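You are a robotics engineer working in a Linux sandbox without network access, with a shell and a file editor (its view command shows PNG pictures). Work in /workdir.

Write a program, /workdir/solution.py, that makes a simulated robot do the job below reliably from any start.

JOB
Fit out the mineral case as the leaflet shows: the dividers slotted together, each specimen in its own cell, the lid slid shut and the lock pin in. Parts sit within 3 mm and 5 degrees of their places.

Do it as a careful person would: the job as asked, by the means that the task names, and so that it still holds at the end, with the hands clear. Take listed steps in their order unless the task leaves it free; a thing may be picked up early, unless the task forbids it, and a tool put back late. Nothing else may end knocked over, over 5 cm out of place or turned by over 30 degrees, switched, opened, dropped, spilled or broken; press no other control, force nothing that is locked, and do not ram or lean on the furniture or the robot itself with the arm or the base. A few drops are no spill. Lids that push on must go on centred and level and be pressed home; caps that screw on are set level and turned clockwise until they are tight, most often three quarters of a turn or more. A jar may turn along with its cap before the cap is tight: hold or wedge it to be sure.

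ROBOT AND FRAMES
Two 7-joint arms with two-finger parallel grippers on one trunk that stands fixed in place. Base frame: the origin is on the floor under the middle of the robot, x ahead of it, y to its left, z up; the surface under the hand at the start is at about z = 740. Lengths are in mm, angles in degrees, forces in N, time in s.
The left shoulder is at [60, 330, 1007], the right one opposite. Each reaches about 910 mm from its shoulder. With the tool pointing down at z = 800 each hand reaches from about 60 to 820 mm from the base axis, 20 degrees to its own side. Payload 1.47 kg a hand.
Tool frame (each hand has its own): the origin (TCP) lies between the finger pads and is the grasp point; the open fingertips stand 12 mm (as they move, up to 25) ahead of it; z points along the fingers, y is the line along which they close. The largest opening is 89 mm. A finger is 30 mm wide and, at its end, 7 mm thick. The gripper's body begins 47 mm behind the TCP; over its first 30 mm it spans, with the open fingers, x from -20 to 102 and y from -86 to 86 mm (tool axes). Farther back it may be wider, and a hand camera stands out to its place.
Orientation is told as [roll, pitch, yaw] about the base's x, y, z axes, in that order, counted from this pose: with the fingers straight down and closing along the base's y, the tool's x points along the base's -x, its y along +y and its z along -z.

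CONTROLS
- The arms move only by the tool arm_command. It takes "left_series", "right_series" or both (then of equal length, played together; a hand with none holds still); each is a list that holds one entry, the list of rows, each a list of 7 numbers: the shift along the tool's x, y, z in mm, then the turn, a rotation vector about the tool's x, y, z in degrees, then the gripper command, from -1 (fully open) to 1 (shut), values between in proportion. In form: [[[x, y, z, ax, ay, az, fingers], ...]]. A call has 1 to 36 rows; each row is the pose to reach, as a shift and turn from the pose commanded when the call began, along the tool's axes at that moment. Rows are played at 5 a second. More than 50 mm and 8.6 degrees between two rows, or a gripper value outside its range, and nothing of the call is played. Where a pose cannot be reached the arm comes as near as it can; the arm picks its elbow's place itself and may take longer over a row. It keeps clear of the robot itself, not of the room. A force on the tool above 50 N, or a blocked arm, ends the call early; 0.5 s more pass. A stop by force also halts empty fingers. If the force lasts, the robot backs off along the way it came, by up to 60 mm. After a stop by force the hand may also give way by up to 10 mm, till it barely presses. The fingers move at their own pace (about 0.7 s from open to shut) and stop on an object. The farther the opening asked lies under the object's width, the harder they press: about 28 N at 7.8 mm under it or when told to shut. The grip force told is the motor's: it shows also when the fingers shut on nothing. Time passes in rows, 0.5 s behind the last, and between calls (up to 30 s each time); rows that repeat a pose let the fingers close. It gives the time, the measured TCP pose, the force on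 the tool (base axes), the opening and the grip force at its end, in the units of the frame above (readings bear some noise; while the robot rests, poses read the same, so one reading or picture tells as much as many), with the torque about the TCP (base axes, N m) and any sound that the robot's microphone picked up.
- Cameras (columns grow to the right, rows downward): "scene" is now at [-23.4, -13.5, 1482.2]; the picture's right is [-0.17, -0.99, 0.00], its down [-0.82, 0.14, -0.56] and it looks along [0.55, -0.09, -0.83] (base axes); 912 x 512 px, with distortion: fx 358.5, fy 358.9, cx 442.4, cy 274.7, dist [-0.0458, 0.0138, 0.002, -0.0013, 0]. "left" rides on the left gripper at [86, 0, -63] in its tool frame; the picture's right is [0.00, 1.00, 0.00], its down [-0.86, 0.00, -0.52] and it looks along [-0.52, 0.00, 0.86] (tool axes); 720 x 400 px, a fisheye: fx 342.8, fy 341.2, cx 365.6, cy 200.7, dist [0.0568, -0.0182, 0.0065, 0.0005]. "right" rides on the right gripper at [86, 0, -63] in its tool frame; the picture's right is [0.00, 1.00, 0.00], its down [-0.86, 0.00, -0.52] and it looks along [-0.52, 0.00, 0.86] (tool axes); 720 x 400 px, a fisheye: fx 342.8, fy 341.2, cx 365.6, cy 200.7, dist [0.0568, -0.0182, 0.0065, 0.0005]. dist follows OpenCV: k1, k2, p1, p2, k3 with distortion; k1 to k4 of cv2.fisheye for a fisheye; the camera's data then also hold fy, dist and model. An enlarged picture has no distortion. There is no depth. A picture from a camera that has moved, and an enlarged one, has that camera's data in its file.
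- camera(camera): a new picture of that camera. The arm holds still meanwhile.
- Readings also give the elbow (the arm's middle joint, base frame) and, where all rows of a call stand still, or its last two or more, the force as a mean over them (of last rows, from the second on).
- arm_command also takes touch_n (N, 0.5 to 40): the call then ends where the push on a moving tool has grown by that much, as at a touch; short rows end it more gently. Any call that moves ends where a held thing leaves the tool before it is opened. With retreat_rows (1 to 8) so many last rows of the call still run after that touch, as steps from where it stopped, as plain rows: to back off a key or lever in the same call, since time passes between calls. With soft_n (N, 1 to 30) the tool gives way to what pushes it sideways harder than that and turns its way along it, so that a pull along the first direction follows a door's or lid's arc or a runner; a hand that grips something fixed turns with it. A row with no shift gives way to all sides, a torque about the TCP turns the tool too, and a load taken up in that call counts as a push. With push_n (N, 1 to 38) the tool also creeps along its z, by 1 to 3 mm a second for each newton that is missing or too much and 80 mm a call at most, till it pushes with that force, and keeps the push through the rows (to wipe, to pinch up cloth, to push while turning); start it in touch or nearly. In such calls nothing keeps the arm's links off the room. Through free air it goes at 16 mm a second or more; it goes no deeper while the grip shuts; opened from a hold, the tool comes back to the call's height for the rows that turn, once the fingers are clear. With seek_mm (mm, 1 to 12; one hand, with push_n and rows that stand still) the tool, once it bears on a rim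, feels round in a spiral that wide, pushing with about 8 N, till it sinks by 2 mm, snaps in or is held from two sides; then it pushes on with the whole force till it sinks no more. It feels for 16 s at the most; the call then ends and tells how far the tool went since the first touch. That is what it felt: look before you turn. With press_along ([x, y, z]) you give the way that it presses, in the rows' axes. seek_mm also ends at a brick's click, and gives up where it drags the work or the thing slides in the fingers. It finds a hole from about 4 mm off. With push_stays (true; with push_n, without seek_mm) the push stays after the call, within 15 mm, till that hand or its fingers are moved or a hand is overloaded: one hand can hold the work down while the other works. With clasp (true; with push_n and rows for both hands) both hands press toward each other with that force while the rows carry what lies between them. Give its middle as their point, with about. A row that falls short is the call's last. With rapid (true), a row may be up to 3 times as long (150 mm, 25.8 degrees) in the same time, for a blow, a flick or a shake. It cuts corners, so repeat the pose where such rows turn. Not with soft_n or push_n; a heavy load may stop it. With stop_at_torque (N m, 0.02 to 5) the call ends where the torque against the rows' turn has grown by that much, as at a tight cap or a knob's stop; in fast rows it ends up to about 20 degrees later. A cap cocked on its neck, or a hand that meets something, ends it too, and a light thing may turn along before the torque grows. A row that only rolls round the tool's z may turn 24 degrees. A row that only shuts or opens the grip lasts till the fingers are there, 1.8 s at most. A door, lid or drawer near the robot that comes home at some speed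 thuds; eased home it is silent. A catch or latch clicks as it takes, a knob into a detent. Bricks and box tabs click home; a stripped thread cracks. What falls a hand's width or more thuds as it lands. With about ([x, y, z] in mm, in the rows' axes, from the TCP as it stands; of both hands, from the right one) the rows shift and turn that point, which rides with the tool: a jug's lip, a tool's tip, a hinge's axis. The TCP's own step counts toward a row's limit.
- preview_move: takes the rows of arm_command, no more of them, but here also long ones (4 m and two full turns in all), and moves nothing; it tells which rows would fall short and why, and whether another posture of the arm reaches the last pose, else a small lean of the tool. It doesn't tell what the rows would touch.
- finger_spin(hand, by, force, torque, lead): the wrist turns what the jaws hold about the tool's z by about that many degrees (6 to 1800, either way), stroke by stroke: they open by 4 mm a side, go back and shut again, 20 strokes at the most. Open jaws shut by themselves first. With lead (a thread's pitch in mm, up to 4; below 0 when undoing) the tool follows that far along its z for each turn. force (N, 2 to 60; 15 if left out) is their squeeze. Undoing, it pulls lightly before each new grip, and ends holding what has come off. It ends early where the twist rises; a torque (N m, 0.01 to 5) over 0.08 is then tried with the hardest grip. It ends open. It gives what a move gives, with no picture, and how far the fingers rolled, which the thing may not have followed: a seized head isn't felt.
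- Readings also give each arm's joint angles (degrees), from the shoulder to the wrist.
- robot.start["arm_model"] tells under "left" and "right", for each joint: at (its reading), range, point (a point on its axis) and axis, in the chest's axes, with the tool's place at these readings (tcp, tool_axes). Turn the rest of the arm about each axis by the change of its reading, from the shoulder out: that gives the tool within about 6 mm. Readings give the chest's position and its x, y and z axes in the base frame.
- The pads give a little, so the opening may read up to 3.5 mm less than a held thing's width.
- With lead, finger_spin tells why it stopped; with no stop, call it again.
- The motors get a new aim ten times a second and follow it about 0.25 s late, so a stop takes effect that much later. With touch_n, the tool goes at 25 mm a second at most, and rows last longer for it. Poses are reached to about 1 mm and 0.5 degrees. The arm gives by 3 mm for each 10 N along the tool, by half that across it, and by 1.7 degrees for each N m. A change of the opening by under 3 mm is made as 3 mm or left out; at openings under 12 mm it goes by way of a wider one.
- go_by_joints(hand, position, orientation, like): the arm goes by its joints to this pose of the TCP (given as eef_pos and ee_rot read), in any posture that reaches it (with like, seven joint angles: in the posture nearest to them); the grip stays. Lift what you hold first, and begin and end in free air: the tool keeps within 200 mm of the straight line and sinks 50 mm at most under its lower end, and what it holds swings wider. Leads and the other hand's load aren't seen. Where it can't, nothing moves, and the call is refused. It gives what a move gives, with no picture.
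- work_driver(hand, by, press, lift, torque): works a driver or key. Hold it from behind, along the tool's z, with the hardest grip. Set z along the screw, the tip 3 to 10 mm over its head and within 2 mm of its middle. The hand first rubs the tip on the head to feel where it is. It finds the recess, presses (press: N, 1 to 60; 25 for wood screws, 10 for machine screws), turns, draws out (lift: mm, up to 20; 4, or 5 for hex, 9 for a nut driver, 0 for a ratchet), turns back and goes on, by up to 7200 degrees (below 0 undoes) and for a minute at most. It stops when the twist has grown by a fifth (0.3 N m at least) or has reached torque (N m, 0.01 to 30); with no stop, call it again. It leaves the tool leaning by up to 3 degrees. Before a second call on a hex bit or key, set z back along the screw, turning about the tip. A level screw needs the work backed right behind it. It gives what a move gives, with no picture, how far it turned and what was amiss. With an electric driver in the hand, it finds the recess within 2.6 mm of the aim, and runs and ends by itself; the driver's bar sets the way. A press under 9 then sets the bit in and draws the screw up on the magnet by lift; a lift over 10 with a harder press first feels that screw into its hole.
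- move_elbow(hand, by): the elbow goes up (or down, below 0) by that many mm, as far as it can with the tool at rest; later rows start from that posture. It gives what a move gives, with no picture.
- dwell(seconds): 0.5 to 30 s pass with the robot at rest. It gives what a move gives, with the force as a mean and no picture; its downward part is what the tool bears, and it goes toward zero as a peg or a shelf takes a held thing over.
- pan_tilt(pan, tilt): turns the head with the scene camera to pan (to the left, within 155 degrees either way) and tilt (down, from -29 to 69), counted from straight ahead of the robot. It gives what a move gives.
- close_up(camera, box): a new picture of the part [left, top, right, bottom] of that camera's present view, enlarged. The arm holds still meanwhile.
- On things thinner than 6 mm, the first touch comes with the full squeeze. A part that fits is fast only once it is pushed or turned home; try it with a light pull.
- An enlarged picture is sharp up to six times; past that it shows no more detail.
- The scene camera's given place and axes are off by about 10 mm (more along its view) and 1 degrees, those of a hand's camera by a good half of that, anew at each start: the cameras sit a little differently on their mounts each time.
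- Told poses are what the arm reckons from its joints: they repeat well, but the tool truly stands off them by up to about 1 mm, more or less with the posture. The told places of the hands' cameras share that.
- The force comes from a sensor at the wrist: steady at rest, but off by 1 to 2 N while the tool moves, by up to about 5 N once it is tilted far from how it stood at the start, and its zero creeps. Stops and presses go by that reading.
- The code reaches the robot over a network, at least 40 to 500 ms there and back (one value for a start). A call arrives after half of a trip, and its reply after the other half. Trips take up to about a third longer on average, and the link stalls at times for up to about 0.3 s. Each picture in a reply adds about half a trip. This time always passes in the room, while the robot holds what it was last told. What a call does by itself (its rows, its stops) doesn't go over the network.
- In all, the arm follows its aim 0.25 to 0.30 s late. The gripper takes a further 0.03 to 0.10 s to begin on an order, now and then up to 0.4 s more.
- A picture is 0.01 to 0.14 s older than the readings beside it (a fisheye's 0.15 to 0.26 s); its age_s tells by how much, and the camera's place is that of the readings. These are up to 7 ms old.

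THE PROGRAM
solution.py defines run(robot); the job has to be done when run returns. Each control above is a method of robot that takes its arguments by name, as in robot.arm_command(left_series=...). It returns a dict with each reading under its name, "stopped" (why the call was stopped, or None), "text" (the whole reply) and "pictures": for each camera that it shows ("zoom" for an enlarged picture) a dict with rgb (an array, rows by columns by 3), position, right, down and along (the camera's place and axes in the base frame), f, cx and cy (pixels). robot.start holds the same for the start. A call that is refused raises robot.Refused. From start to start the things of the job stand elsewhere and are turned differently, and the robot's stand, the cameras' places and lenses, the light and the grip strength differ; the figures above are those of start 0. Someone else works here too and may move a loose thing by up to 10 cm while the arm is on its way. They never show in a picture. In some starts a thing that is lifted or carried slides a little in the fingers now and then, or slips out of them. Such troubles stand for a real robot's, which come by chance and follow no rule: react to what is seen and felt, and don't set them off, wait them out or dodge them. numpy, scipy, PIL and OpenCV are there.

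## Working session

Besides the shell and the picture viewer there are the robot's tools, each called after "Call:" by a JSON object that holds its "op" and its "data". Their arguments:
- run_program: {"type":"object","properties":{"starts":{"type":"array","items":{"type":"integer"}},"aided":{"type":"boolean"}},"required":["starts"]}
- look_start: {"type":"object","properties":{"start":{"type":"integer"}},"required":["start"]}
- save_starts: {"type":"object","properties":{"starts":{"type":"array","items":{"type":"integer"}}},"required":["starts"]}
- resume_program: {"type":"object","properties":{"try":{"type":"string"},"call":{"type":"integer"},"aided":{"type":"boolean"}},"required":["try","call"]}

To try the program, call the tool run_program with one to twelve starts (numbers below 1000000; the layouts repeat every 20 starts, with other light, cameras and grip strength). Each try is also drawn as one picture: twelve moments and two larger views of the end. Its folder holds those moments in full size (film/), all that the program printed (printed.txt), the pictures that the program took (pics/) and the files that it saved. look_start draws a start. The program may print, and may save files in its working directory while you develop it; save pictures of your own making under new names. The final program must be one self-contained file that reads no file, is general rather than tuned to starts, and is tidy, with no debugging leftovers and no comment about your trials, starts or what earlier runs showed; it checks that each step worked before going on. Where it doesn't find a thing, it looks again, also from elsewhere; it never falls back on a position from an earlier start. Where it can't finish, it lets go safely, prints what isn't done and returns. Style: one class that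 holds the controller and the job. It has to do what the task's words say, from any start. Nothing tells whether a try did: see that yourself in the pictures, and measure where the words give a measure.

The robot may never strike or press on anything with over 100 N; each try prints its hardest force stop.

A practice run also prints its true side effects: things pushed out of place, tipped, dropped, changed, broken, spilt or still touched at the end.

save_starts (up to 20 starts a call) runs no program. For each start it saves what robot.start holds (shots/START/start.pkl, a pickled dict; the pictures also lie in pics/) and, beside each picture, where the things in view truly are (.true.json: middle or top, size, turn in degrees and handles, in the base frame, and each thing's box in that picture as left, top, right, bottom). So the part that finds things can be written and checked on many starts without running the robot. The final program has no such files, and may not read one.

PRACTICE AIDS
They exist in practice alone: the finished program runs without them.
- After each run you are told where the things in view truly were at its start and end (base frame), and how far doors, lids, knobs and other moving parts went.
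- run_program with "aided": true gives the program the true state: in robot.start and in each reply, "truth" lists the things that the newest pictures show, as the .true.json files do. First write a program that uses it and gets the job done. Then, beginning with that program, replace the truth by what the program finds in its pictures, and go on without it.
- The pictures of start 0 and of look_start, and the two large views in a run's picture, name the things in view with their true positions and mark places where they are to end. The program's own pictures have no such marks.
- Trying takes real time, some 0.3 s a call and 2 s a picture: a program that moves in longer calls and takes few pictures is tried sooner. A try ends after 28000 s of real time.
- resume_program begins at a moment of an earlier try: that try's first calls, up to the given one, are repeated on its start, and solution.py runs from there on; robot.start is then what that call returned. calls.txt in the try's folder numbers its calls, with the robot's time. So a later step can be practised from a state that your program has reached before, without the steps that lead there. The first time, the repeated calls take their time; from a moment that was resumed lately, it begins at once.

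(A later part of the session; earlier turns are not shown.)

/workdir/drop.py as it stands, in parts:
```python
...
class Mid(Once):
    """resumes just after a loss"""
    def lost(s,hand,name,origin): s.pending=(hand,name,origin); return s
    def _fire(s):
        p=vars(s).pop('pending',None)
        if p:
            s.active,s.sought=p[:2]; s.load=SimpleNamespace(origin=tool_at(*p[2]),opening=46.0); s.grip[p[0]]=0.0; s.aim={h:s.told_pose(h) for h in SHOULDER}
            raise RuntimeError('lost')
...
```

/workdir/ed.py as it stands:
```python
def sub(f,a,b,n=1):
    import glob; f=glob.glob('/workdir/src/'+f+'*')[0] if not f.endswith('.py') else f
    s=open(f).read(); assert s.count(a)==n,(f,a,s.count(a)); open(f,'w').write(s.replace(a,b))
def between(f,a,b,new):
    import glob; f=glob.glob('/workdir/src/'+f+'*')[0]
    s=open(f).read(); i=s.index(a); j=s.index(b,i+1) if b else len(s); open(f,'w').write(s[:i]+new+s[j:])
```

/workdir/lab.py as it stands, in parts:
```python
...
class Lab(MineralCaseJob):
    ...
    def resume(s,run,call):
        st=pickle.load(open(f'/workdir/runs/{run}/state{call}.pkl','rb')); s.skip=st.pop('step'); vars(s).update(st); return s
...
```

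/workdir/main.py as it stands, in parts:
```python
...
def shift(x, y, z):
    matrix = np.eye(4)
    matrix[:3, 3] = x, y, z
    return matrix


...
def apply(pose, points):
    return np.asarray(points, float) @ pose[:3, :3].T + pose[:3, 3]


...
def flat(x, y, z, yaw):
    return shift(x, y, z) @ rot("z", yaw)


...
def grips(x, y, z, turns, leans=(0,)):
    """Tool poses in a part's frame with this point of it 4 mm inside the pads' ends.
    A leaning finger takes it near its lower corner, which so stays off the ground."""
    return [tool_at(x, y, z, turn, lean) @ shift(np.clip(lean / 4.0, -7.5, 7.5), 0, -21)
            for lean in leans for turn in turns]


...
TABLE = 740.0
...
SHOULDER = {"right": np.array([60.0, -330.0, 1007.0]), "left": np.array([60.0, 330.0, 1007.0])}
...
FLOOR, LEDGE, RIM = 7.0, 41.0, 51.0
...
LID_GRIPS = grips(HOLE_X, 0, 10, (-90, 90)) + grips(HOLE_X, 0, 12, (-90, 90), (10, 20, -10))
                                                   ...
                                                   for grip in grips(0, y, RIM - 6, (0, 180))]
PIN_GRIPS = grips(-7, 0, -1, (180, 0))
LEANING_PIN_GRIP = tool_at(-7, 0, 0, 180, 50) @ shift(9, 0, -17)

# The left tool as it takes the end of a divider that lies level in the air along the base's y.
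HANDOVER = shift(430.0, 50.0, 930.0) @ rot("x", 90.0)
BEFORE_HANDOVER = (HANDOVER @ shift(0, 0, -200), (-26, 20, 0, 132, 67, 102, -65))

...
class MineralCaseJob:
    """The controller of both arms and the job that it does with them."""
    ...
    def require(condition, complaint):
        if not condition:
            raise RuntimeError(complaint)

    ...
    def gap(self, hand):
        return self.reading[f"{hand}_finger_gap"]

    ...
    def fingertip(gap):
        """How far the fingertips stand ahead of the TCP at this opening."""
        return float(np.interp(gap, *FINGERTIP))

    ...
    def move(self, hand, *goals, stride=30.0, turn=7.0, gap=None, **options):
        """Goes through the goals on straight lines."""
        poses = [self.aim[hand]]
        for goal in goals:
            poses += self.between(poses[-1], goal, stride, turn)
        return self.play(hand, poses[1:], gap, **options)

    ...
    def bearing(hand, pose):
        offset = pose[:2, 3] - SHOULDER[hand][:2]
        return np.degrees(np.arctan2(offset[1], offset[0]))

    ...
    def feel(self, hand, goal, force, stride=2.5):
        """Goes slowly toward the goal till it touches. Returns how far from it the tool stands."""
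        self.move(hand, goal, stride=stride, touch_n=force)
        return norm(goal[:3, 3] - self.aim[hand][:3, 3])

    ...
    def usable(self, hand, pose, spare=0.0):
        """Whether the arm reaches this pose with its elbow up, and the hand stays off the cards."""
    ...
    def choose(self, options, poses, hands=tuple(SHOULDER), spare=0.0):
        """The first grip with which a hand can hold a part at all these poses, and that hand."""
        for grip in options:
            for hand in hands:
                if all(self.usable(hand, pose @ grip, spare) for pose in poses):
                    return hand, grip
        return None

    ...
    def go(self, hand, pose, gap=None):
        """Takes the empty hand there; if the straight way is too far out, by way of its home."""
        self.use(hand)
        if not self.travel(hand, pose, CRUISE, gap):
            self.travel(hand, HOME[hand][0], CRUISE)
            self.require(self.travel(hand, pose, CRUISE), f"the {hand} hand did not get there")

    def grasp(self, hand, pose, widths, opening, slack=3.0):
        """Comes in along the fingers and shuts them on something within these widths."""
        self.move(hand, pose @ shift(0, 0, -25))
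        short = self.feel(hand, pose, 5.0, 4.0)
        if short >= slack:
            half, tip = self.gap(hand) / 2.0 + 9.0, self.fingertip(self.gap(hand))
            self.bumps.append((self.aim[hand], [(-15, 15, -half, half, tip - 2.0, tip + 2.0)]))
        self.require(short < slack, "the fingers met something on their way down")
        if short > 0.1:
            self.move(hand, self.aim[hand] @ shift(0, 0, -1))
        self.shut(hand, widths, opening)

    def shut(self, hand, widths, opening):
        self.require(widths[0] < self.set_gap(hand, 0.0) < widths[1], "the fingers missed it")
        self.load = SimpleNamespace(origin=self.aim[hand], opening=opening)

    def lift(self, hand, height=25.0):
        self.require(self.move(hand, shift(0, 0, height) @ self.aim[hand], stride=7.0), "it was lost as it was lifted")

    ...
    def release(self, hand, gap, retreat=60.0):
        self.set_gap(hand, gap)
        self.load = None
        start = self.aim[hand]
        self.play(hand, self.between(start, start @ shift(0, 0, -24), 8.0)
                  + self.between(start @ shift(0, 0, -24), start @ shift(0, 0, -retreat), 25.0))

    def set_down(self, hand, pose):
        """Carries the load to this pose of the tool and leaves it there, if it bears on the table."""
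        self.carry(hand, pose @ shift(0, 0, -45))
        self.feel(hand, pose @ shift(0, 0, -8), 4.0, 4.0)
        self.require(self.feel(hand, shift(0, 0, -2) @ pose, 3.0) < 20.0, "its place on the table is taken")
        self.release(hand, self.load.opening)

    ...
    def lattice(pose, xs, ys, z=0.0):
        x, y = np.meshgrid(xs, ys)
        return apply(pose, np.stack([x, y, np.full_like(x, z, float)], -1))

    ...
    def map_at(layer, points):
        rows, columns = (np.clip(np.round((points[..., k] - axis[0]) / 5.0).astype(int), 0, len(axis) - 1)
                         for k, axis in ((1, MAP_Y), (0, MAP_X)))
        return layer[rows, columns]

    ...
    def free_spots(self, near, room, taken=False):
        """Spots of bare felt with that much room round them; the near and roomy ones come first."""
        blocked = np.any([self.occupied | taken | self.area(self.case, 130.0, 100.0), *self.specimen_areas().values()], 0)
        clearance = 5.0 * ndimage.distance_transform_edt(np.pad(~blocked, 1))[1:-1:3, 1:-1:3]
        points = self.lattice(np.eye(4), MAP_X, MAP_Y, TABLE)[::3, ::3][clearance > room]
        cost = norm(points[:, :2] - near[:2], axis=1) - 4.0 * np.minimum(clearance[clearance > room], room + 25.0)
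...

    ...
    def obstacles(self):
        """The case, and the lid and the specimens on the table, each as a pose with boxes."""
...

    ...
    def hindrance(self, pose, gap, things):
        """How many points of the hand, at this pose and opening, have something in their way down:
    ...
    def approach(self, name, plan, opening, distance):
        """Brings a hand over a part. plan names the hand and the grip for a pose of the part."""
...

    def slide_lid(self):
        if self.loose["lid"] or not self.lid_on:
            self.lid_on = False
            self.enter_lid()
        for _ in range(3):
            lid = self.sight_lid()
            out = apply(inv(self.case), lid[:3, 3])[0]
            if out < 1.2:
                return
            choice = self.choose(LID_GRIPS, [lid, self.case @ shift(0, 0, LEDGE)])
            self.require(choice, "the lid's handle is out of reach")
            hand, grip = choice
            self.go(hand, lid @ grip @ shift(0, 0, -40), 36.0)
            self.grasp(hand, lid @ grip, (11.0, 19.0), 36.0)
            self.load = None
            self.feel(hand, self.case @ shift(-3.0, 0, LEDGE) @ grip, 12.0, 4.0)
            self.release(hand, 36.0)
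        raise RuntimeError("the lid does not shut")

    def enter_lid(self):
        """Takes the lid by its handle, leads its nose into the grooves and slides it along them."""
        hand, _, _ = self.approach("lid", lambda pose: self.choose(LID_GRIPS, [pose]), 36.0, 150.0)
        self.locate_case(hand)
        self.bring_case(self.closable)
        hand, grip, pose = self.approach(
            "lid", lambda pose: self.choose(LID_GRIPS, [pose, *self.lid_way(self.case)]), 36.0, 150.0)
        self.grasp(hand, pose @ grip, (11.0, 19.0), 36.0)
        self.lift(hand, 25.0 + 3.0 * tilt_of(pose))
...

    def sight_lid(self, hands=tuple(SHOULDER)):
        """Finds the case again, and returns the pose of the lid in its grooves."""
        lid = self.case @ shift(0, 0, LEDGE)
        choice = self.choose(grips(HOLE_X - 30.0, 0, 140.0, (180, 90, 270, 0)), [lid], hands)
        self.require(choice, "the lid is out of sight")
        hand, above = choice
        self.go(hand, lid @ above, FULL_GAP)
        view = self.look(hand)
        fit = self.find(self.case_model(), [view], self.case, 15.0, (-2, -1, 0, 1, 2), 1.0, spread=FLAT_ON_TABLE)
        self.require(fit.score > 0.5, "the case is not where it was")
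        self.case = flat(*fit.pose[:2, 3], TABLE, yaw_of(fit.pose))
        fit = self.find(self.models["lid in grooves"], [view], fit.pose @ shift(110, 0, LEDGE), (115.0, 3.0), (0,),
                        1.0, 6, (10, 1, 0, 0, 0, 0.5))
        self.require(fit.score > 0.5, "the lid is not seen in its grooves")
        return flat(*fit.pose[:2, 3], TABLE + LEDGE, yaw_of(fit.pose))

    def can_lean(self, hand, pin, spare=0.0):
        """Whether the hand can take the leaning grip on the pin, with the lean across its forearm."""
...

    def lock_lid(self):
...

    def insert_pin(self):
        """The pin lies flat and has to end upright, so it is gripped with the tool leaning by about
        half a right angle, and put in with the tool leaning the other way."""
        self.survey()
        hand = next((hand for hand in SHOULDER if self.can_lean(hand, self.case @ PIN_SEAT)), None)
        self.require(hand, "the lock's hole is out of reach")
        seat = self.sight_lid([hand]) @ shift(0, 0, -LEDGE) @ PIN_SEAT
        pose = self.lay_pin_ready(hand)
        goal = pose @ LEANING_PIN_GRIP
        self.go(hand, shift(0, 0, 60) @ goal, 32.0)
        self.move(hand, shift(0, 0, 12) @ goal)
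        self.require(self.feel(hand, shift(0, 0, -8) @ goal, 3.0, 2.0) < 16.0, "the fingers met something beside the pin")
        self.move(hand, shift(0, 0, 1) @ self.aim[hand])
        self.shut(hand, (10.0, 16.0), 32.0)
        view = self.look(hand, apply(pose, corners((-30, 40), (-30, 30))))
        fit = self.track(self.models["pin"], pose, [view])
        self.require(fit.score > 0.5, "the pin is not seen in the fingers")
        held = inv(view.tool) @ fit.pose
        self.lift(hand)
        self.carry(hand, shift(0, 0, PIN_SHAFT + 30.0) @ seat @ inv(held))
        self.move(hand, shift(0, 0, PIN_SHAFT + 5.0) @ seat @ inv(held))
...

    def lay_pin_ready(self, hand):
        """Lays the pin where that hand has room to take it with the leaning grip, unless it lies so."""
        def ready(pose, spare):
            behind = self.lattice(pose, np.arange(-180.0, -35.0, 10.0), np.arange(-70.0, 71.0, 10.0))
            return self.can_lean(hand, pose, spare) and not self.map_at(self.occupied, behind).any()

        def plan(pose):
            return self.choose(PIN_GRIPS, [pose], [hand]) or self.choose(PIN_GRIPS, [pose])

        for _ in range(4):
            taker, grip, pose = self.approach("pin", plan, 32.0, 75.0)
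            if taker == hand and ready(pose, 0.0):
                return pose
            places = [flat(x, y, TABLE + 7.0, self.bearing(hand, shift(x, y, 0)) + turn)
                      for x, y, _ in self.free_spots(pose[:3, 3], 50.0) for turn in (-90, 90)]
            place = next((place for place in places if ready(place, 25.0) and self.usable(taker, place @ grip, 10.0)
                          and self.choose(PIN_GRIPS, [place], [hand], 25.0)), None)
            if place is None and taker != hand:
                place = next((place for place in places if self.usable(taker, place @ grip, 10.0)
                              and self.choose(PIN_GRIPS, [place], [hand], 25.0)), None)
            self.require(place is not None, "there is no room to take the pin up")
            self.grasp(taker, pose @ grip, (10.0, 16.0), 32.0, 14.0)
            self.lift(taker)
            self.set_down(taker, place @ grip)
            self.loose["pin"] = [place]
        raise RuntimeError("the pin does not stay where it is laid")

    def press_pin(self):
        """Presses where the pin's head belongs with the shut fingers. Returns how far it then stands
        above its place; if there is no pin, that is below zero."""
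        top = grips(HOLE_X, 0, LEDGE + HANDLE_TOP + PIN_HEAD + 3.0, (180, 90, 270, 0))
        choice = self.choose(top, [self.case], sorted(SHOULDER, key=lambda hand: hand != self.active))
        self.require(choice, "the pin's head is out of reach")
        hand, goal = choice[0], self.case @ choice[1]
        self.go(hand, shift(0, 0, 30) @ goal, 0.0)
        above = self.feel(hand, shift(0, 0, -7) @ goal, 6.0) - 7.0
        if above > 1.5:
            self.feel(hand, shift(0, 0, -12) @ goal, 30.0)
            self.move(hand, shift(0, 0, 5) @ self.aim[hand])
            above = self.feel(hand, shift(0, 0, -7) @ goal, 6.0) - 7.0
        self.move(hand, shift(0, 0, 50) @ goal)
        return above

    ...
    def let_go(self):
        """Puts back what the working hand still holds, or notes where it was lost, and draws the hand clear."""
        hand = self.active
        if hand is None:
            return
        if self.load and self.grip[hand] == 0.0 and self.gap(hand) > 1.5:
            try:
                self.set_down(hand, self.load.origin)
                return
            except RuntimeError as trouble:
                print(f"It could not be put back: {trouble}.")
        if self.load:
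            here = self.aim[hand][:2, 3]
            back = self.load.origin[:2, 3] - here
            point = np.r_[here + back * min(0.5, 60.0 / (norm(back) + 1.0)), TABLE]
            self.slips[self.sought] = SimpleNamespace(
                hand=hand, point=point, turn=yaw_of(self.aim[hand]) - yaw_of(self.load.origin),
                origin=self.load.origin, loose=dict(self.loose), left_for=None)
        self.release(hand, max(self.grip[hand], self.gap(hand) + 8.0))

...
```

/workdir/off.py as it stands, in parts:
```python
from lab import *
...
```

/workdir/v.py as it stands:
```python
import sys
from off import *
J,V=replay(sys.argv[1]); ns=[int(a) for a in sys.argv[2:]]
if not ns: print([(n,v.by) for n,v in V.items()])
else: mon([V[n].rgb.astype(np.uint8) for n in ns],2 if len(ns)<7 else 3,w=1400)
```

```bash
cd /workdir; python3 v.py 032_start48 107 110 135 138; grep -n "STOP" runs/032_start48/log.txt | cut -c1-260
```

```text
146:#112 t1051.4  right=7 touch_n=5.0 -> [463.5, -291.8, 781.7] [0.2, 0.1, -32.9] F[-0.4, 1.6, 4.5] T[-0.08, -0.01, 0.0] gap 37.2 q[-6, 8, 11, 142, -3, 29, -140] STOP stopped in row 6 (right hand): the force on the tool changed by as much as was asked; the com
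181:#140 t1106.6  right=9 touch_n=5.0 -> [462.8, -292.3, 795.4] [0.1, -0.3, -33.0] F[-0.2, -0.8, 4.5] T[0.0, 0.03, 0.0] gap 35.1 q[-6, 6, 11, 143, -2, 31, -140] STOP stopped in row 3 (right hand): the force on the tool changed by as much as was asked; the comm
215:#167 t1155.4  right=2 -> [460.0, -293.6, 823.3] [0.1, 0.2, -37.1] F[-1.0, 0.2, 3.0] T[-0.03, -0.02, 0.01] gap 31.7 q[-6, 1, 11, 142, 0, 37, -138] STOP stopped in row 2 (right hand): the force on the tool passed its limit at 50 N (the readings are from afte
216:#168 t1156.7  right=15 touch_n=5.0 -> [460.1, -293.9, 823.1] [0.4, 0.0, -37.1] F[-0.8, -0.2, 2.0] T[-0.03, 0.01, -0.01] gap 31.7 q[-6, 1, 11, 142, 0, 36, -138] STOP stopped in row 3 (right hand): the force on the tool changed by as much as was asked; the c
251:#196 t1204.5  right=9 touch_n=5.0 -> [463.6, -291.6, 797.1] [0.0, -0.4, -33.0] F[-1.3, -0.6, 5.8] T[-0.06, 0.07, -0.02] gap 32.5 q[-5, 6, 11, 142, -2, 32, -140] STOP stopped in row 2 (right hand): the force on the tool changed by as much as was asked; the 
286:#224 t1255.9  right=9 touch_n=5.0 -> [462.9, -292.2, 791.6] [0.1, -0.2, -32.6] F[-0.9, 0.0, 4.8] T[-0.05, 0.0, 0.0] gap 35.9 q[-6, 7, 11, 143, -2, 31, -140] STOP stopped in row 3 (right hand): the held thing left the tool; the commanded pose is now the mea
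321:#252 t1306.6  right=7 touch_n=5.0 -> [463.2, -292.3, 795.6] [0.0, -0.1, -32.9] F[0.6, 0.6, 4.1] T[-0.02, 0.03, -0.01] gap 32.8 q[-5, 6, 10, 142, -2, 32, -140] STOP stopped in row 2 (right hand): the force on the tool changed by as much as was asked; the co
356:#280 t1356.6  right=7 touch_n=5.0 -> [463.3, -292.2, 795.3] [0.2, -0.4, -32.8] F[-0.7, -0.8, 4.9] T[0.0, 0.03, -0.03] gap 35.1 q[-6, 6, 11, 143, -2, 31, -140] STOP stopped in row 3 (right hand): the force on the tool changed by as much as was asked; the co
391:#308 t1405.1  right=9 touch_n=5.0 -> [462.8, -292.6, 794.3] [0.1, -0.3, -32.5] F[-1.4, -0.2, 4.6] T[0.01, 0.0, -0.01] gap 35.9 q[-6, 6, 11, 143, -2, 31, -140] STOP stopped in row 3 (right hand): the force on the tool changed by as much as was asked; the co
```

View /workdir/pics/a.png

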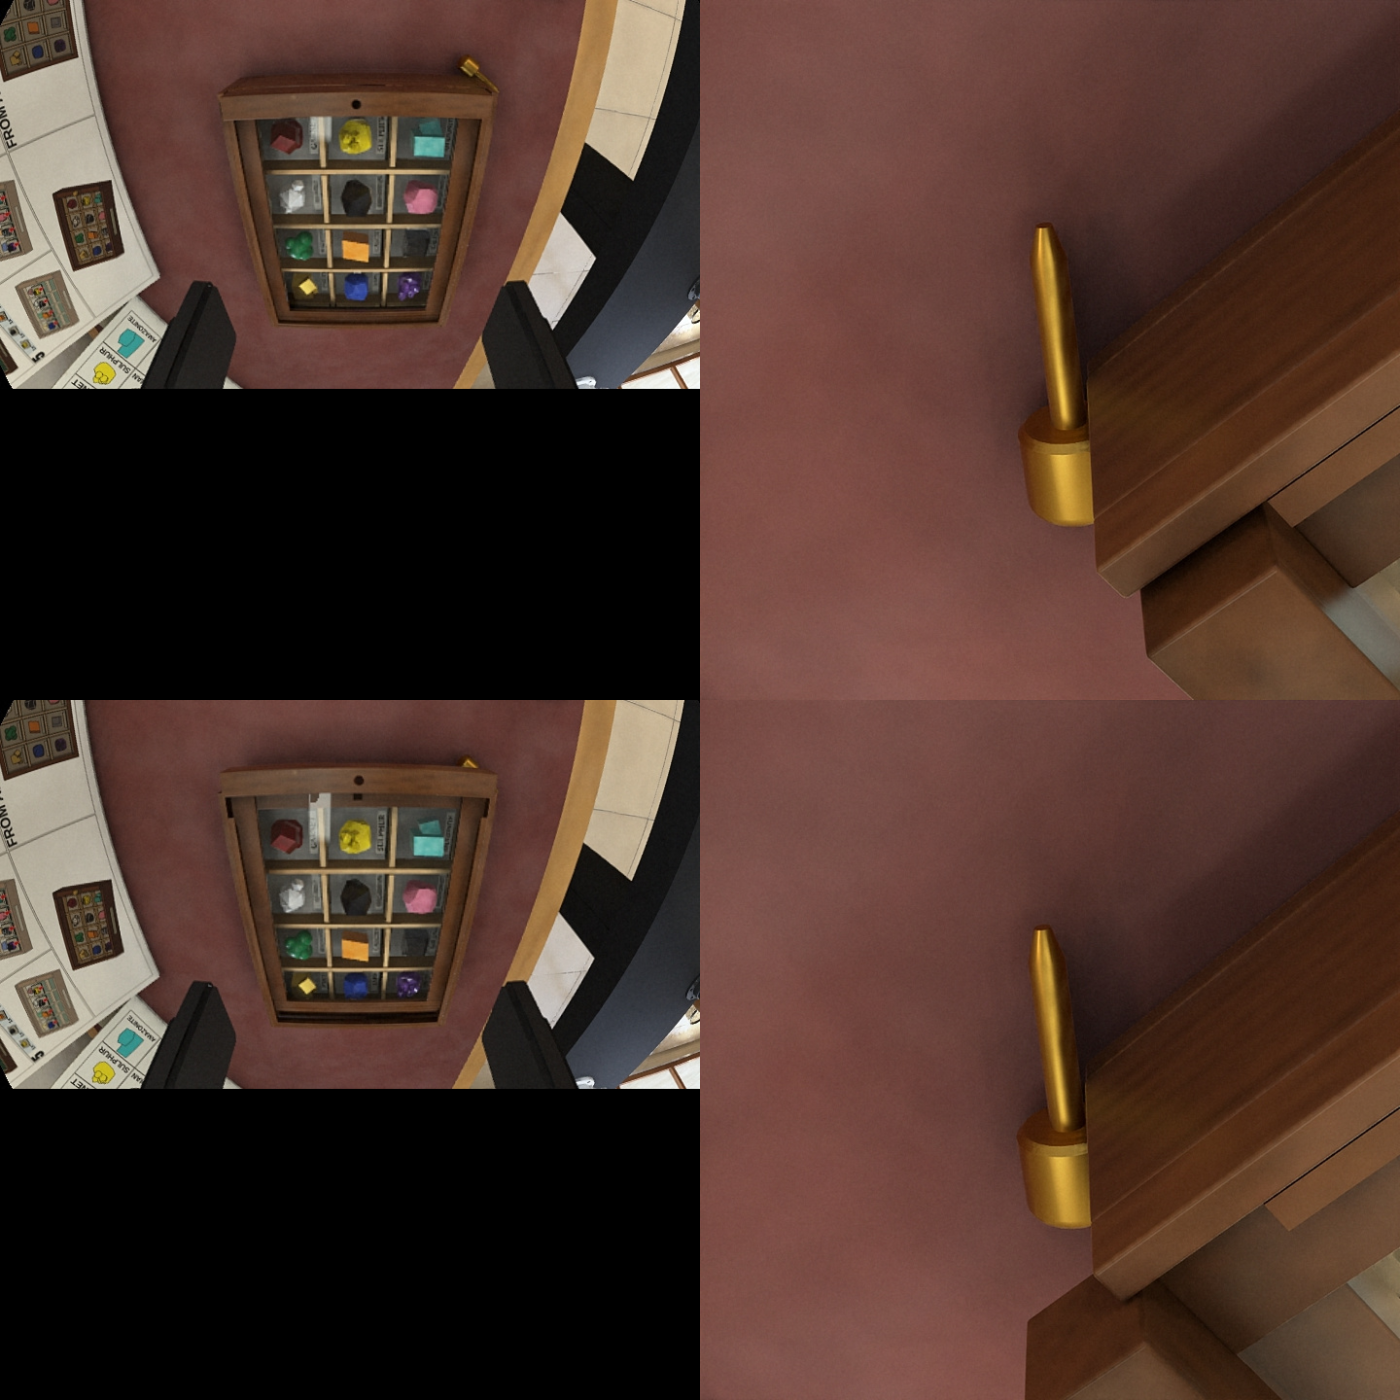

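```bash
cd /workdir; cat src/70_case.py; cat src/40_models.py; cat ed.py
```

```text
    # ---------------------------------------------------------------- the case

    def prepare(self):
        """Finds the case, calibrates all three cameras on it and surveys the table."""
        for hand in reversed(SHOULDER):
            self.go_by_joints(hand, *PARKED[hand])
        self.active = None
        self.robot.pan_tilt(pan=-6.0, tilt=54.0)
        self.lens["scene"] = self.robot.camera(camera="scene")["pictures"]["scene"]
        model = self.case_model()
        found = self.search(model, self.table_views(), flat(520.0, -100.0, TABLE, 0.0), (300.0, 500.0),
                            np.arange(0, 180, 2), 2.5, 3, 120.0)
        for pose in (candidate.pose @ rot("z", turn) for candidate in found for turn in (180, 0, 180, 0)):
            self.case = pose
            if self.calibrate("right"):
                break
        else:
            raise RuntimeError("the case is nowhere to be seen")
        self.require(self.calibrate("left") or self.calibrate("left"), "the left camera does not see the case")
        self.park()
        view = self.look("scene", apply(self.case, CASE_OUTLINE), 30.0)
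        fit = self.sight_case(view, self.case, 50.0, (-20, -10, 0, 10, 20))
        self.require(fit.score > 0.5, "the scene camera does not see the case")
        self.adjust_camera("scene", model, self.case, [(view, fit)], (0, 0, 0, 0, 0, 0), (10, 10, 15, 1, 1, 1, 0.3))
        self.survey()

    def sight_case(self, view, pose, span, heights):
        """The case as a camera sees it whose place is not yet known exactly."""
        return max((self.find(self.case_model(), [view], pose @ shift(0, 0, height), span, np.arange(-4, 4.1, 1),
                              1.5, 4, NEARLY_LEVEL) for height in heights), key=lambda fit: fit.score)

    def lacks_hole(self, view, case):
        """The case's ends are much alike, but only one has the lock's dark hole."""
        rgb, shown = self.sample(view, self.lattice(case, HOLE_X + np.array([-1.5, 0.0, 1.5]), [-6.5, 0.0, 6.5], LEDGE))
        before, middle, after = rgb.sum(-1) + 10.0
        return shown.all() and (middle > 0.72 * np.minimum(before, after)).all()

    def calibrate(self, hand):
        """Looks at the case from five sides and corrects the hand's camera so that they agree."""
        self.use(hand)
        model, case, sightings = self.case_model(), self.case, []
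        for distance, turn, side in ((200, 0, -60), (200, 0, 60), (160, 80, 0), (160, -80, 0), (130, 0, 0)):
            if (pose := self.viewpoint(hand, case[:3, 3], distance, turn, side)) is None:
                continue
            if not self.travel(hand, pose, CRUISE, FULL_GAP) and norm((self.aim[hand] - pose)[:3, 3]) > 40.0:
                continue
            view = self.look(hand, apply(case, 1.2 * CASE_OUTLINE + (0, 0, RIM)))
            if sightings:
                fit = self.sight_case(view, case, 30.0, (-1.5, 1.5))
            else:
                rough = self.search(model, [view], case, 110.0, np.arange(-4, 4.1, 2), 2.5)[0].pose
                fit = self.sight_case(view, rough, 25.0, np.arange(-18.0, 18.1, 4.5))
            if fit.score > 0.6 and not self.lacks_hole(view, fit.pose):
                case = flat(*fit.pose[:3, 3], yaw_of(fit.pose))
                sightings.append((view, fit))
            elif not sightings:
                return False
        if len(sightings) < 4:
            return False
        self.case = flat(*case[:2, 3], TABLE, yaw_of(case))
        for _ in range(2):
            self.case = self.adjust_camera(hand, model, self.case, sightings, (30, 30, 0, 0, 0, 5), (6, 6, 6, 1, 1, 1, 1))
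            sightings = [(view, self.track(model, self.case, [view], (1, 1, 1, 0.3, 0.3, 0.3), 1.5)) for view, _ in sightings]
        if all(fit.score > 0.6 and norm(step_of(inv(self.case) @ fit.pose)) < 2.5 for _, fit in sightings):
            return True
        self.correction[hand] = np.zeros(7)
        return False

    def refit_case(self, view):
        """Follows a small shift of the case. Tells whether the view shows it there."""
        model = self.case_model(True)
        fit = max((self.track(model, self.case @ shift(*start), [view], FLAT_ON_TABLE, 2.5)
                   for start in corners((0, -3.5, 3.5), (0, -3.5, 3.5))),
                  key=lambda fit: fit.score - 0.005 * norm((fit.pose - self.case)[:2, 3]))
        if fit.score > 0.5:
            self.case = flat(*fit.pose[:2, 3], TABLE, yaw_of(fit.pose))
        return fit.score > 0.5

    def locate_case(self, hand):
        """Looks from high up for a case that has been shifted."""
        pose = self.viewpoint(hand, self.case[:3, 3], 210.0)
        self.require(pose is not None, "the case is out of sight")
        self.go(hand, pose)
        fit = self.find(self.case_model(), [self.look(hand)], self.case, 120.0, np.arange(-30, 31, 2), 2.0)
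        self.require(fit.score > 0.5, "the case is not where it was")
        self.case = fit.pose

    def bring_case(self, suitable):
        """Slides the case over the felt, if need be, till it stands where suitable(case, spare) holds."""
        for _ in range(8):
            if suitable(self.case, 0.0):
                return
            self.survey()
            path = self.plan_slide(suitable)
            swept = np.any([self.area(pose, 135.0, 105.0) for pose in path[2:]], 0)
            in_the_way = [name for name, area in self.specimen_areas().items()
                          if (area & swept & ~self.area(self.case, 140.0, 110.0)).any()]
            for name in in_the_way:
                self.relay(name, *self.approach(name, lambda pose: self.choose(SPECIMEN_GRIPS, [pose]), 46.0, 65.0), swept)
            self.slide_case(path)
        raise RuntimeError("the case could not be brought within reach")

    def plan_slide(self, suitable):
        """The cheapest path to a suitable pose, in steps of 10 mm and 6 degrees. It keeps to bare
        felt, but at a price it crosses specimens, which can be moved, and the strip that the case hides."""
        own = self.area(self.case, 140.0, 110.0)
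        eye = np.array(self.lens["scene"]["position"])
        shadow = shift(*(self.case[:2, 3] - eye[:2]) * RIM / (eye[2] - TABLE - RIM), 0.0) @ self.case
        doubtful = np.any([self.area(shadow, 148.0, 115.0) & (self.to_cards > 50.0), *self.specimen_areas().values()], 0)
        fixed = self.occupied & ~own & ~ndimage.binary_dilation(doubtful, iterations=2)
        turns, steps = np.arange(-180.0, 181.0, 6.0), np.arange(-300.0, 301.0, 10.0)
        places = self.lattice(shift(*self.case[:3, 3]), steps, steps)
        reach = np.arange(-170.0, 171.0, 5.0)
        cost = []
        for turn in turns:
            local = self.lattice(rot("z", -yaw_of(self.case) - turn), reach, reach)
            footprint = ((abs(local[..., 0]) < 132.0) & (abs(local[..., 1]) < 101.0)).astype(np.float32)
            blocked, hindered = (self.map_at(cv2.filter2D(layer.astype(np.float32), -1, footprint), places) > 0.5
                                 for layer in (fixed, doubtful & ~own))
            cost.append(1.0 + 10.0 * hindered + 1e4 * blocked)
        cost = np.array(cost)
        index = np.arange(cost.size).reshape(cost.shape)
        first, second = (np.concatenate([np.delete(index, end, axis).ravel() for axis in range(3)]) for end in (-1, 0))
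        graph = csr_matrix((cost.flat[first] + cost.flat[second], (first, second)), (cost.size, cost.size))
        distance, before = csgraph.dijkstra(graph, False, cost.size // 2, True, limit=5e3)

        def state(node):
            turn, row, column = np.unravel_index(node, cost.shape)
            return np.r_[places[row, column], yaw_of(self.case) + turns[turn]]

        goals = index[::2, ::2, ::2][np.isfinite(distance).reshape(cost.shape)[::2, ::2, ::2]]
        nodes = [next((node for node in goals[np.argsort(distance[goals])] if suitable(flat(*state(node)), 15.0)), None)]
        self.require(nodes[0] is not None, "there is no room to slide the case to")
        while before[nodes[0]] >= 0:
            nodes.insert(0, before[nodes[0]])
        states = np.pad([state(node) for node in nodes], ((1, 1), (0, 0)), "edge")
        return [flat(*smooth) for smooth in ndimage.uniform_filter1d(states, 3, 0, mode="nearest")]

    def slide_case(self, path):
        """Pinches a wall and takes the case along the path for as long as that grip can follow."""
        def steps(option):
            hand, grip = option
            return next((k for k, pose in enumerate(path) if not self.usable(hand, pose @ grip, 3.0)), len(path))

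        hand, grip = max(((hand, grip) for hand in SHOULDER for grip in WALL_GRIPS), key=steps)
        path = path[:steps((hand, grip))]
        self.require(len(path) > 2, "no wall of the case is within reach")
        self.go(hand, self.case @ grip @ shift(0, 0, -70), 25.0)
        view = self.look(hand)
        fit = self.find(self.case_model(), [view], self.case, 10.0, (-2, -1, 0, 1, 2), 1.0)
        self.require(fit.score > 0.5, "the case is not where it was")
        self.grasp(hand, fit.pose @ grip, (4.0, 13.0), 25.0)
        self.load = None
        arrived = self.move(hand, *(pose @ grip for pose in path), stride=7.0, turn=3.0)
        self.case = self.aim[hand] @ inv(grip)
        self.case = flat(*self.case[:2, 3], TABLE, yaw_of(self.case))
        self.release(hand, 25.0)
        self.locate_case(hand)
        self.require(arrived, "the case stuck on its way")

    def fillable(self, case, spare):
        """Whether the right hand reaches all cells."""
        return all(self.choose(SQUARE_GRIPS, [case @ cell], ["right"], spare) for cell in CELLS.values())

    def lid_way(self, case):
        return [case @ shift(x, 0.0, LEDGE) for x in (240.0, 120.0, 0.0)]

    def closable(self, case, spare):
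        """Whether a hand can take the lid from where it lies and slide it in, and the pin can follow."""
        outline = apply(case, corners((122.5, 240.0, 365.0), (-86, 86), LEDGE))
        front = MAP_X[np.argmin(self.occupied.all(0))]
        return (outline[:, 0].min() > front - 60.0 + spare and self.clear_of_cards(outline, 20.0 + spare)
                and any(self.can_lean(hand, case @ PIN_SEAT, spare) for hand in SHOULDER)
                and any(self.choose([grip], self.loose["lid"][:1], [hand])
                        and self.choose([grip], self.lid_way(case), [hand], spare)
                        for grip in LID_GRIPS for hand in SHOULDER))

    def align(self, hand, seat, held, height, measure):
        """Carries the load to that height over its seat in the case and finds both again.
        measure(view, pose) tells the load's true pose. Returns its pose in the tool's frame."""
        for _ in range(3):
            self.carry(hand, shift(0, 0, height) @ self.case @ seat @ inv(held))
            view = self.look(hand, apply(self.aim[hand], [(92, 0, 11), (-50, 0, 11), (20, 80, 40), (20, -80, 40)]), 0.0)
            if self.refit_case(view):
                return inv(view.tool) @ measure(view, view.tool @ held)
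            self.locate_case(hand)
        raise RuntimeError("the case is not to be seen under the hand")

    # ---------------------------------------------------------------- edge models of the parts

    @staticmethod
    def edge_model(edges, boxes, shade=None, symmetry=720.0):
        """Samples edges (start, end, spacing, and perhaps the side from which alone it counts).
        With a shade, the part is taken to be the brighter side in it, which lies to the
        left of each edge as seen from above. The symmetry is the turn about x after which it looks the same."""
        points, along, facing, index = [], [], [], []
        for number, (start, end, spacing, *side) in enumerate(edges):
            start, way = np.array(start, float), np.subtract(end, start)
            count = max(1, round(norm(way) / spacing))
            points.append(start + np.outer((np.arange(count) + 0.5) / count, way))
            along += [way / norm(way)] * count
            facing += [side[0] if side else np.zeros(3)] * count
            index += [number] * count
        return SimpleNamespace(points=np.vstack(points), along=np.array(along), facing=np.array(facing),
                               index=np.array(index), boxes=boxes, shade=shade, symmetry=symmetry)

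    @staticmethod
    def outline(edges, bottom):
        """Turns top edges into the silhouette of a slab: where its side shows, the bottom edge counts."""
        both = []
        for start, end, spacing in edges:
            outward = np.cross(np.subtract(end, start), (0, 0, 1))
            both += [(start, end, spacing, -outward), ((*start[:2], bottom), (*end[:2], bottom), spacing, outward)]
        return both

    @staticmethod
    def rectangle(x0, x1, y0, y1, z, spacing, inset=0.0):
        return [((x0 + inset, y0, z), (x1 - inset, y0, z), spacing),
                ((x1, y0 + inset, z), (x1, y1 - inset, z), spacing),
                ((x1 - inset, y1, z), (x0 + inset, y1, z), spacing),
                ((x0, y1 - inset, z), (x0, y0 + inset, z), spacing)]

    def case_model(self, fine=False):
        """The case with what has been put into it so far; the fine one also has what shows only from near."""
        top = FLOOR + DIVIDER_HEIGHT
        edges = [((-122.5, -89, RIM), (-122.5, 89, RIM), 5), ((-113.5, -80, RIM), (-113.5, 80, RIM), 5)]
        boxes = [(-122.5, -113.5, -92, 92, 0, RIM), (106.5, 122.5, -92, 92, 0, LEDGE)]
        for side in (-1, 1):
            edges += [((-120, side * 92, RIM), (120, side * 92, RIM), 5),
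                      ((-111, side * 83, RIM), (102, side * 83, RIM), 5)]
            boxes += [(-122.5, 122.5, side * 83, side * 92, 0, LEDGE), (-122.5, 122.5, side * 87, side * 92, 0, RIM),
                      (-122.5, 105, side * 83, side * 92, 46, RIM)]
        for kind, seat in (DIVIDER_SEATS[k] for k in self.seated):
            half = DIVIDER_LENGTH[kind] / 2.0
            edges += [(apply(seat, (x - 20, y, DIVIDER_HEIGHT)), apply(seat, (x + 20, y, DIVIDER_HEIGHT)), 8)
                      for x in np.arange(28.0 - half, half, PITCH) for y in (-2, 2)]
            boxes.append(apply(seat, [(-half, -2, 0), (half, 2, DIVIDER_HEIGHT)]).T.ravel())
        if fine:
            edges += [((-117.5, -85, RIM), (-117.5, 85, RIM), 5)]
            edges += [((-115, y, RIM), (102, y, RIM), 5) for y in (-87, 87)]
            for number, (kind, seat) in enumerate(DIVIDER_SEATS):
                edges += [(apply(seat, (x, y, 1)), apply(seat, (x, y, 14)), 1.0)
                          for x in np.array([-1, 1]) * (DIVIDER_LENGTH[kind] / 2.0 - 3.0) for y in (-2.35, 2.35)
                          if number not in self.seated]
        if self.lid_on:
            return self.edge_model(edges, boxes + [(106.5, 122.5, -86, 86, LEDGE, LEDGE + HANDLE_TOP)])
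        edges += [((x, -80, LEDGE), (x, 80, LEDGE), 4) for x in (106.5, 122.5)]
        edges += self.rectangle(HOLE_X - 2.8, HOLE_X + 2.8, -2.8, 2.8, LEDGE, 1.2, 1.0)
        for name, cell in CELLS.items():
            x, y = cell[:2, 3]
            if name in self.filled:
                boxes += [(x - 25, x + 25, y - 25, y + 25, 0, FLOOR + BASE_TOP), (x - 14, x + 14, y - 12, y + 16, 0, 35)]
            for turn in (0, 90, 180, 270):
                side = flat(x, y, 0.0, turn)
                beyond = apply(side, (PITCH, 0, 0))
                if abs(beyond[0] - GRID_X) > 100 or abs(beyond[1]) > 80:
                    edges += [(apply(side, (out, -19, z)), apply(side, (out, 19, z)), 5)
                              for out, z in ((25, FLOOR), (29, top))]
                    boxes.append(apply(side, [(25, -25, 0), (29, 25, top - 4)]).T.ravel())
        return self.edge_model(edges, boxes)

    def lid_model(self, loose):
        """The lid; in the grooves its outer edges are covered."""
        edges = [((-99.7, -67, 4), (-99.7, 67, 4), 5)] + [((-117, -80, 3), (-117, 80, 3), 5)] * loose
        edges += self.rectangle(106.5, 122.5, -86, 86, HANDLE_TOP, 3, 2)
        edges += self.rectangle(HOLE_X - 2.6, HOLE_X + 2.6, -2.6, 2.6, HANDLE_TOP, 0.4, 2.0)
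        edges += [((-98, y, 4), (104, y, 4), 5) for y in [-69.3, 69.3] + [-86, 86] * loose]
        return self.edge_model(edges, [(106.5, 122.5, -86, 86, 0, HANDLE_TOP)])

    def divider_model(self, kind):
        half, top = DIVIDER_LENGTH[kind] / 2.0, DIVIDER_HEIGHT
        stops = [-half, -58, -50, -4, 4, 50, 58, half] if kind == "long" else [-half, half]
        edges = []
        for start, end in zip(stops[::2], stops[1::2]):
            edges += [((start + 1, -2, top), (end - 1, -2, top), 3), ((end - 1, 2, top), (start + 1, 2, top), 3)]
            for x, side in ((start, -1), (end, 1)):
                edges.append(((x, -0.8 * side, top), (x, 0.8 * side, top), 0.2 if abs(x) == half else 0.5))
        return self.edge_model(edges, [(-half, half, -2, 2, 0, top)], shade=SHADES["wood on red"])

    def bar_model(self, kind):
        """A divider as a plain flat bar about its middle, for one that may lie on any side."""
        half = np.array([DIVIDER_LENGTH[kind], DIVIDER_HEIGHT, 4.0]) / 2.0
        edges = [(half * np.roll((-1, a, b), axis), half * np.roll((1, a, b), axis), spacing)
                 for axis, spacing in enumerate((5.0, 1.5, 1.5)) for a in (-1, 1) for b in (-1, 1)]
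        return self.edge_model(edges, [np.c_[-half, half].ravel()])

    def plate_model(self):
        """A specimen's base about its middle, for one that may lie on any side."""
        edges = self.outline(self.rectangle(-23.5, 23.5, -23.5, 23.5, 2.0, 1.8, 1.0), -2.0)
        return self.edge_model(edges, [], SHADES["white"], symmetry=180.0)

    def specimen_model(self, with_label):
        edges = self.outline(self.rectangle(-23.5, 23.5, -23.5, 23.5, BASE_TOP, 1.2, 1.0), 2.0)
        if with_label:
            label = self.rectangle(-18.0, 18.0, -22.1, -15.9, BASE_TOP + 0.5, 0.0, 0.7)
            edges += [(start, end, spacing) for (start, end, _), spacing in zip(label, (2.0, 0.3, 2.0, 0.3))]
        return self.edge_model(edges, [(-12, 12, -12, 12, BASE_TOP, 26)], shade=SHADES["white"])

    def pin_model(self):
        profile = [(-14.8, 0.0), (-14.0, 3.5), (-12.0, 7.0), (-0.5, 7.0), (0.5, 2.25), (23.5, 2.25), (27.5, 1.0), (27.6, 0.0)]
        edges = []
        for (x0, r0), (x1, r1), spacing in zip(profile, profile[1:], (2, 2, 0.7, 2, 0.8, 0.5, 0.4)):
            edges += [((x0, -r0, 0), (x1, -r1, 0), spacing), ((x1, r1, 0), (x0, r0, 0), spacing)]
        return self.edge_model(edges, [], shade=SHADES["brass"], symmetry=1.0)

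def sub(f,a,b,n=1):
    import glob; f=glob.glob('/workdir/src/'+f+'*')[0] if not f.endswith('.py') else f
    s=open(f).read(); assert s.count(a)==n,(f,a,s.count(a)); open(f,'w').write(s.replace(a,b))
def between(f,a,b,new):
    import glob; f=glob.glob('/workdir/src/'+f+'*')[0]
    s=open(f).read(); i=s.index(a); j=s.index(b,i+1) if b else len(s); open(f,'w').write(s[:i]+new+s[j:])
```

```bash
cd /workdir; cat > /tmp/e.py <<'EOF'
from ed import *
between('25','    def grasp(','    def shut(','''    def grasp(self, hand, pose, widths, opening, slack=3.0):
        """Comes in along the fingers and shuts them on something within these widths."""
        short = self.feel(hand, pose, 5.0, 4.0)
        self.require_clear(hand, short < slack)
        if short > 0.1:
            self.move(hand, self.aim[hand] @ shift(0, 0, -1))
        self.shut(hand, widths, opening)

    def require_clear(self, hand, clear):
        """If the fingertips have met something, their place is noted, so that the next grip avoids it."""
        if not clear:
            half, tip = self.gap(hand) / 2.0 + 9.0, self.fingertip(self.gap(hand))
            self.bumps.append((self.aim[hand], [(-15, 15, -half, half, tip - 2.0, tip + 2.0)]))
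            raise RuntimeError("the fingers met something on their way down")

''')
sub('00','PIN_GRIPS = grips(-7, 0, -1, (180, 0))\n','''PIN_GRIPS = grips(-7, 0, -1, (180, 0))
# For a pin that lies close to something: aslant, by its ends, and with the pads' edges.
CRAMPED_PIN_GRIPS = [grip @ shift(side, 0, 0) for turn in (0, 15, -15, 90, 30, -30, 75, -75, 45, -45, 60, -60)
                     for grip in grips(13.4 * abs(np.sin(np.radians(turn))) - 7.0, 0, -1, (turn + 180, turn))
                     for side in (0, 10, -10)]
''')
between('80','    def slide_lid(','    def enter_lid(','''    def slide_lid(self):
        if self.loose["lid"] or not self.lid_on:
            self.lid_on = False
            self.enter_lid()
        self.shut_lid(tuple(SHOULDER))

    def shut_lid(self, viewers):
        """Pushes the lid home unless it is. Returns its pose as one of these hands then sees it."""
        for _ in range(4):
            lid = self.sight_lid(viewers)
            if apply(inv(self.case), lid[:3, 3])[0] < 1.2:
                return lid
            choice = self.choose(LID_GRIPS, [lid, self.case @ shift(0, 0, LEDGE)])
            self.require(choice, "the lid's handle is out of reach")
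            hand, grip = choice
            self.go(hand, lid @ grip @ shift(0, 0, -40), 36.0)
            self.grasp(hand, lid @ grip, (11.0, 19.0), 36.0)
            self.load = None
            self.feel(hand, self.case @ shift(-3.0, 0, LEDGE) @ grip, 12.0, 4.0)
            self.release(hand, 36.0)
        raise RuntimeError("the lid does not shut")

''')
sub('80','def sight_lid(self, hands=tuple(SHOULDER)):','def sight_lid(self, hands):')
sub('80','seat = self.sight_lid([hand]) @','seat = self.shut_lid([hand]) @')
sub('80','''        self.move(hand, shift(0, 0, 12) @ goal)
        self.require(self.feel(hand, shift(0, 0, -8) @ goal, 3.0, 2.0) < 16.0, "the fingers met something beside the pin")
''','''        self.feel(hand, shift(0, 0, 12) @ goal, 5.0, 4.0)
        self.require_clear(hand, self.feel(hand, shift(0, 0, -8) @ goal, 3.0, 2.0) < 16.0)
''')
between('80','    def lay_pin_ready(','    def press_pin(','''    def lay_pin_ready(self, hand):
        """Lays the pin where that hand has room to take it with the leaning grip, unless it lies so."""
        def ready(pose, spare):
            behind = self.lattice(pose, np.arange(-180.0, -35.0, 10.0), np.arange(-70.0, 71.0, 10.0))
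            return (self.can_lean(hand, pose, spare) and not self.map_at(self.occupied, behind).any()
                    and not self.hindrance(shift(0, 0, 3) @ pose @ LEANING_PIN_GRIP, 32.0, self.obstacles()))

        def plan(pose):
            return self.choose(PIN_GRIPS, [pose], [hand]) or self.choose(PIN_GRIPS, [pose])

        def opening(grip):
            return 26.0 + 26.0 * abs(grip[0, 1])

        for _ in range(4):
            taker, grip, pose = self.approach("pin", plan, 32.0, 75.0)
            if taker == hand and ready(pose, 0.0):
                return pose
            things = self.obstacles()
            grip = min((option for option in [grip] + CRAMPED_PIN_GRIPS if self.usable(taker, pose @ option)),
                       key=lambda option: self.hindrance(pose @ option, opening(option), things), default=grip)
            places = [flat(x, y, TABLE + 7.0, self.bearing(hand, shift(x, y, 0)) + turn)
                      for x, y, _ in self.free_spots(pose[:3, 3], 50.0) for turn in (-90, 90)]
            suitable = (place for strict in (True, False) for place in places
                        if (not strict or ready(place, 25.0)) and self.usable(taker, place @ grip, 10.0)
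                        and self.choose(PIN_GRIPS, [place], [hand], 25.0))
            place = next(suitable, None)
            self.require(place is not None, "there is no room to take the pin up")
            self.go(taker, pose @ grip @ shift(0, 0, -75), opening(grip))
            self.grasp(taker, pose @ grip, (3.0, opening(grip) - 6.0), opening(grip) + 6.0, 14.0)
            self.lift(taker)
            self.set_down(taker, place @ grip)
            self.loose["pin"] = [place]
        raise RuntimeError("the pin does not stay where it is laid")

''')
sub('80','self.release(hand, max(self.grip[hand], self.gap(hand) + 8.0))','self.release(hand, self.grip[hand] or self.gap(hand) + 8.0)')
EOF
python3 /tmp/e.py 2>&1 || PYTHONPATH=. python3 /tmp/e.py; ./build.sh; cat build.sh; cat solution.py; grep -n "self.grasp(" src/*.py | cut -c1-150
```

```text
#!/bin/bash
cd /workdir; cat src/[0-9]*.py > main.py; python3 -c "import main"
import sys; sys.path.insert(0,'/workdir')
from drop import *
def run(robot): Again(robot,{'slide_lid':3,'lock_lid':3},seed=1).resume('031_start48',426).run()
src/70_case.py:152:        self.grasp(hand, fit.pose @ grip, (4.0, 13.0), 25.0)
src/80_job.py:27:        self.grasp(hand, pose @ grip, (1.0, 6.0), 14.0, 7.0)
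src/80_job.py:95:        self.grasp("right", middle @ grip @ shift(0, 0, 6), (width - 4.0, width + 2.5), opening, 8.5)
src/80_job.py:117:        self.grasp("left", start, (1.0, 6.5), 60.0)
src/80_job.py:136:        self.grasp("right", goal, (1.0, 6.0), 14.0)
src/80_job.py:174:        self.grasp(hand, pose @ grip, (14.0, 36.0), 46.0)
src/80_job.py:205:                self.grasp(hand, pose @ grip, (14.0, opening - 2.0), opening)
src/80_job.py:277:            self.grasp(hand, lid @ grip, (11.0, 19.0), 36.0)
src/80_job.py:290:        self.grasp(hand, pose @ grip, (11.0, 19.0), 36.0)
src/80_job.py:416:            self.grasp(taker, pose @ grip, (3.0, opening(grip) - 6.0), opening(grip) + 6.0, 14.0)
```

```bash
cd /workdir; sed -n 108,118p runs/032_start48/log.txt | cut -c1-170; grep -n "" runs/032_start48/calls.txt | sed -n '1,3p;508,520p' | cut -c1-160; ls runs/032_start48
cat >> drop.py <<'EOF'
Mid.lock_lid=lambda s: (s._fire(), MineralCaseJob.lock_lid(s))[1]
Mid.lock_lid.__name__='lock_lid'
EOF
```

```text
#81 t997.1  right=3 -> [375.1, -305.3, 766.9] [0.0, 0.0, -99.7] F[0.1, 0.1, 0.5]  gap 13.5 q[6, -2, -2, 160, 0, 22, -76]  
#82 t998.7  right=4 -> [375.0, -305.4, 791.9] [0.0, 0.0, -99.7] F[0.0, 0.2, 0.1]  gap 13.5 q[6, -8, -2, 160, -1, 28, -75]  
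   DROP at row 5 of 14 (454.3 -335.4 845.0 | yaw -98.45 tilt 0.0)
#83 t1001.8  right=10 -> [562.0, -377.3, 843.3] [-0.5, 0.1, -97.1] F[-0.2, 0.1, 0.1]  gap 25.5 q[1, 16, -7, 118, 3, 46, -90]  
#84 t1003.8  right=4 -> [562.0, -377.1, 844.2] [0.1, 0.1, -97.1] F[0.1, 0.2, 0.2]  gap 0.0 q[1, 16, -7, 119, 3, 45, -90]  
   TROUBLE it was lost on the way
#85 t1005.4  right=3 -> [562.0, -377.1, 844.2] [0.1, 0.1, -97.1] F[0.2, 0.1, 0.3]  gap 8.1 q[1, 16, -7, 119, 3, 45, -90]  
#86 t1007.3  right=5 -> [562.4, -377.3, 904.6] [0.2, 0.1, -97.1] F[0.1, 0.2, 0.3]  gap 8.1 q[1, 10, -7, 115, 2, 54, -90]  
#87 t1010.3  right=11 -> [400.2, -330.7, 1000.6] [-0.1, 0.0, -179.9] F[0.4, -0.2, 0.1]  gap 8.1 q[-1, -26, 1, 137, 0, 70, -1]  
#88 t1012.1 go_by_joints hand=right position=[250.0, -560.0, 1050.0] -> [250.0, -560.3, 1050.3] [0.0, 0.0, 180.0] F[0.5, 0.3, 0.6]  gap 8.1 q[-1, -46, -34, 134, -23, 87, 
#89 close_up scene
1:1 3.5 s go_by_joints
2:2 6.8 s go_by_joints
3:3 8.2 s pan_tilt
508:508 998.7 s arm_command
509:509 1001.8 s arm_command
510:510 1003.8 s arm_command
511:511 1005.4 s arm_command
512:512 1007.3 s arm_command
513:513 1010.3 s arm_command
514:514 1012.1 s go_by_joints
515:515 1012.4 s close_up
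516:516 1012.8 s close_up
517:517 1013.3 s close_up
518:518 1013.8 s close_up
519:519 1014.2 s close_up
520:520 1014.8 s close_up
calls.txt
film
film.png
log.txt
pics
printed.txt
solution.py
state0.pkl
state61.pkl
views.pkl
```

```bash
cd /workdir; cat > solution.py <<'EOF'
import sys; sys.path.insert(0,'/workdir')
from drop import *
def run(robot): Mid(robot,[],1).resume('032_start48',61).lost('right','pin',(375.1,-305.3,766.9,-99.7)).run()
EOF
```

```text
(no output)
```

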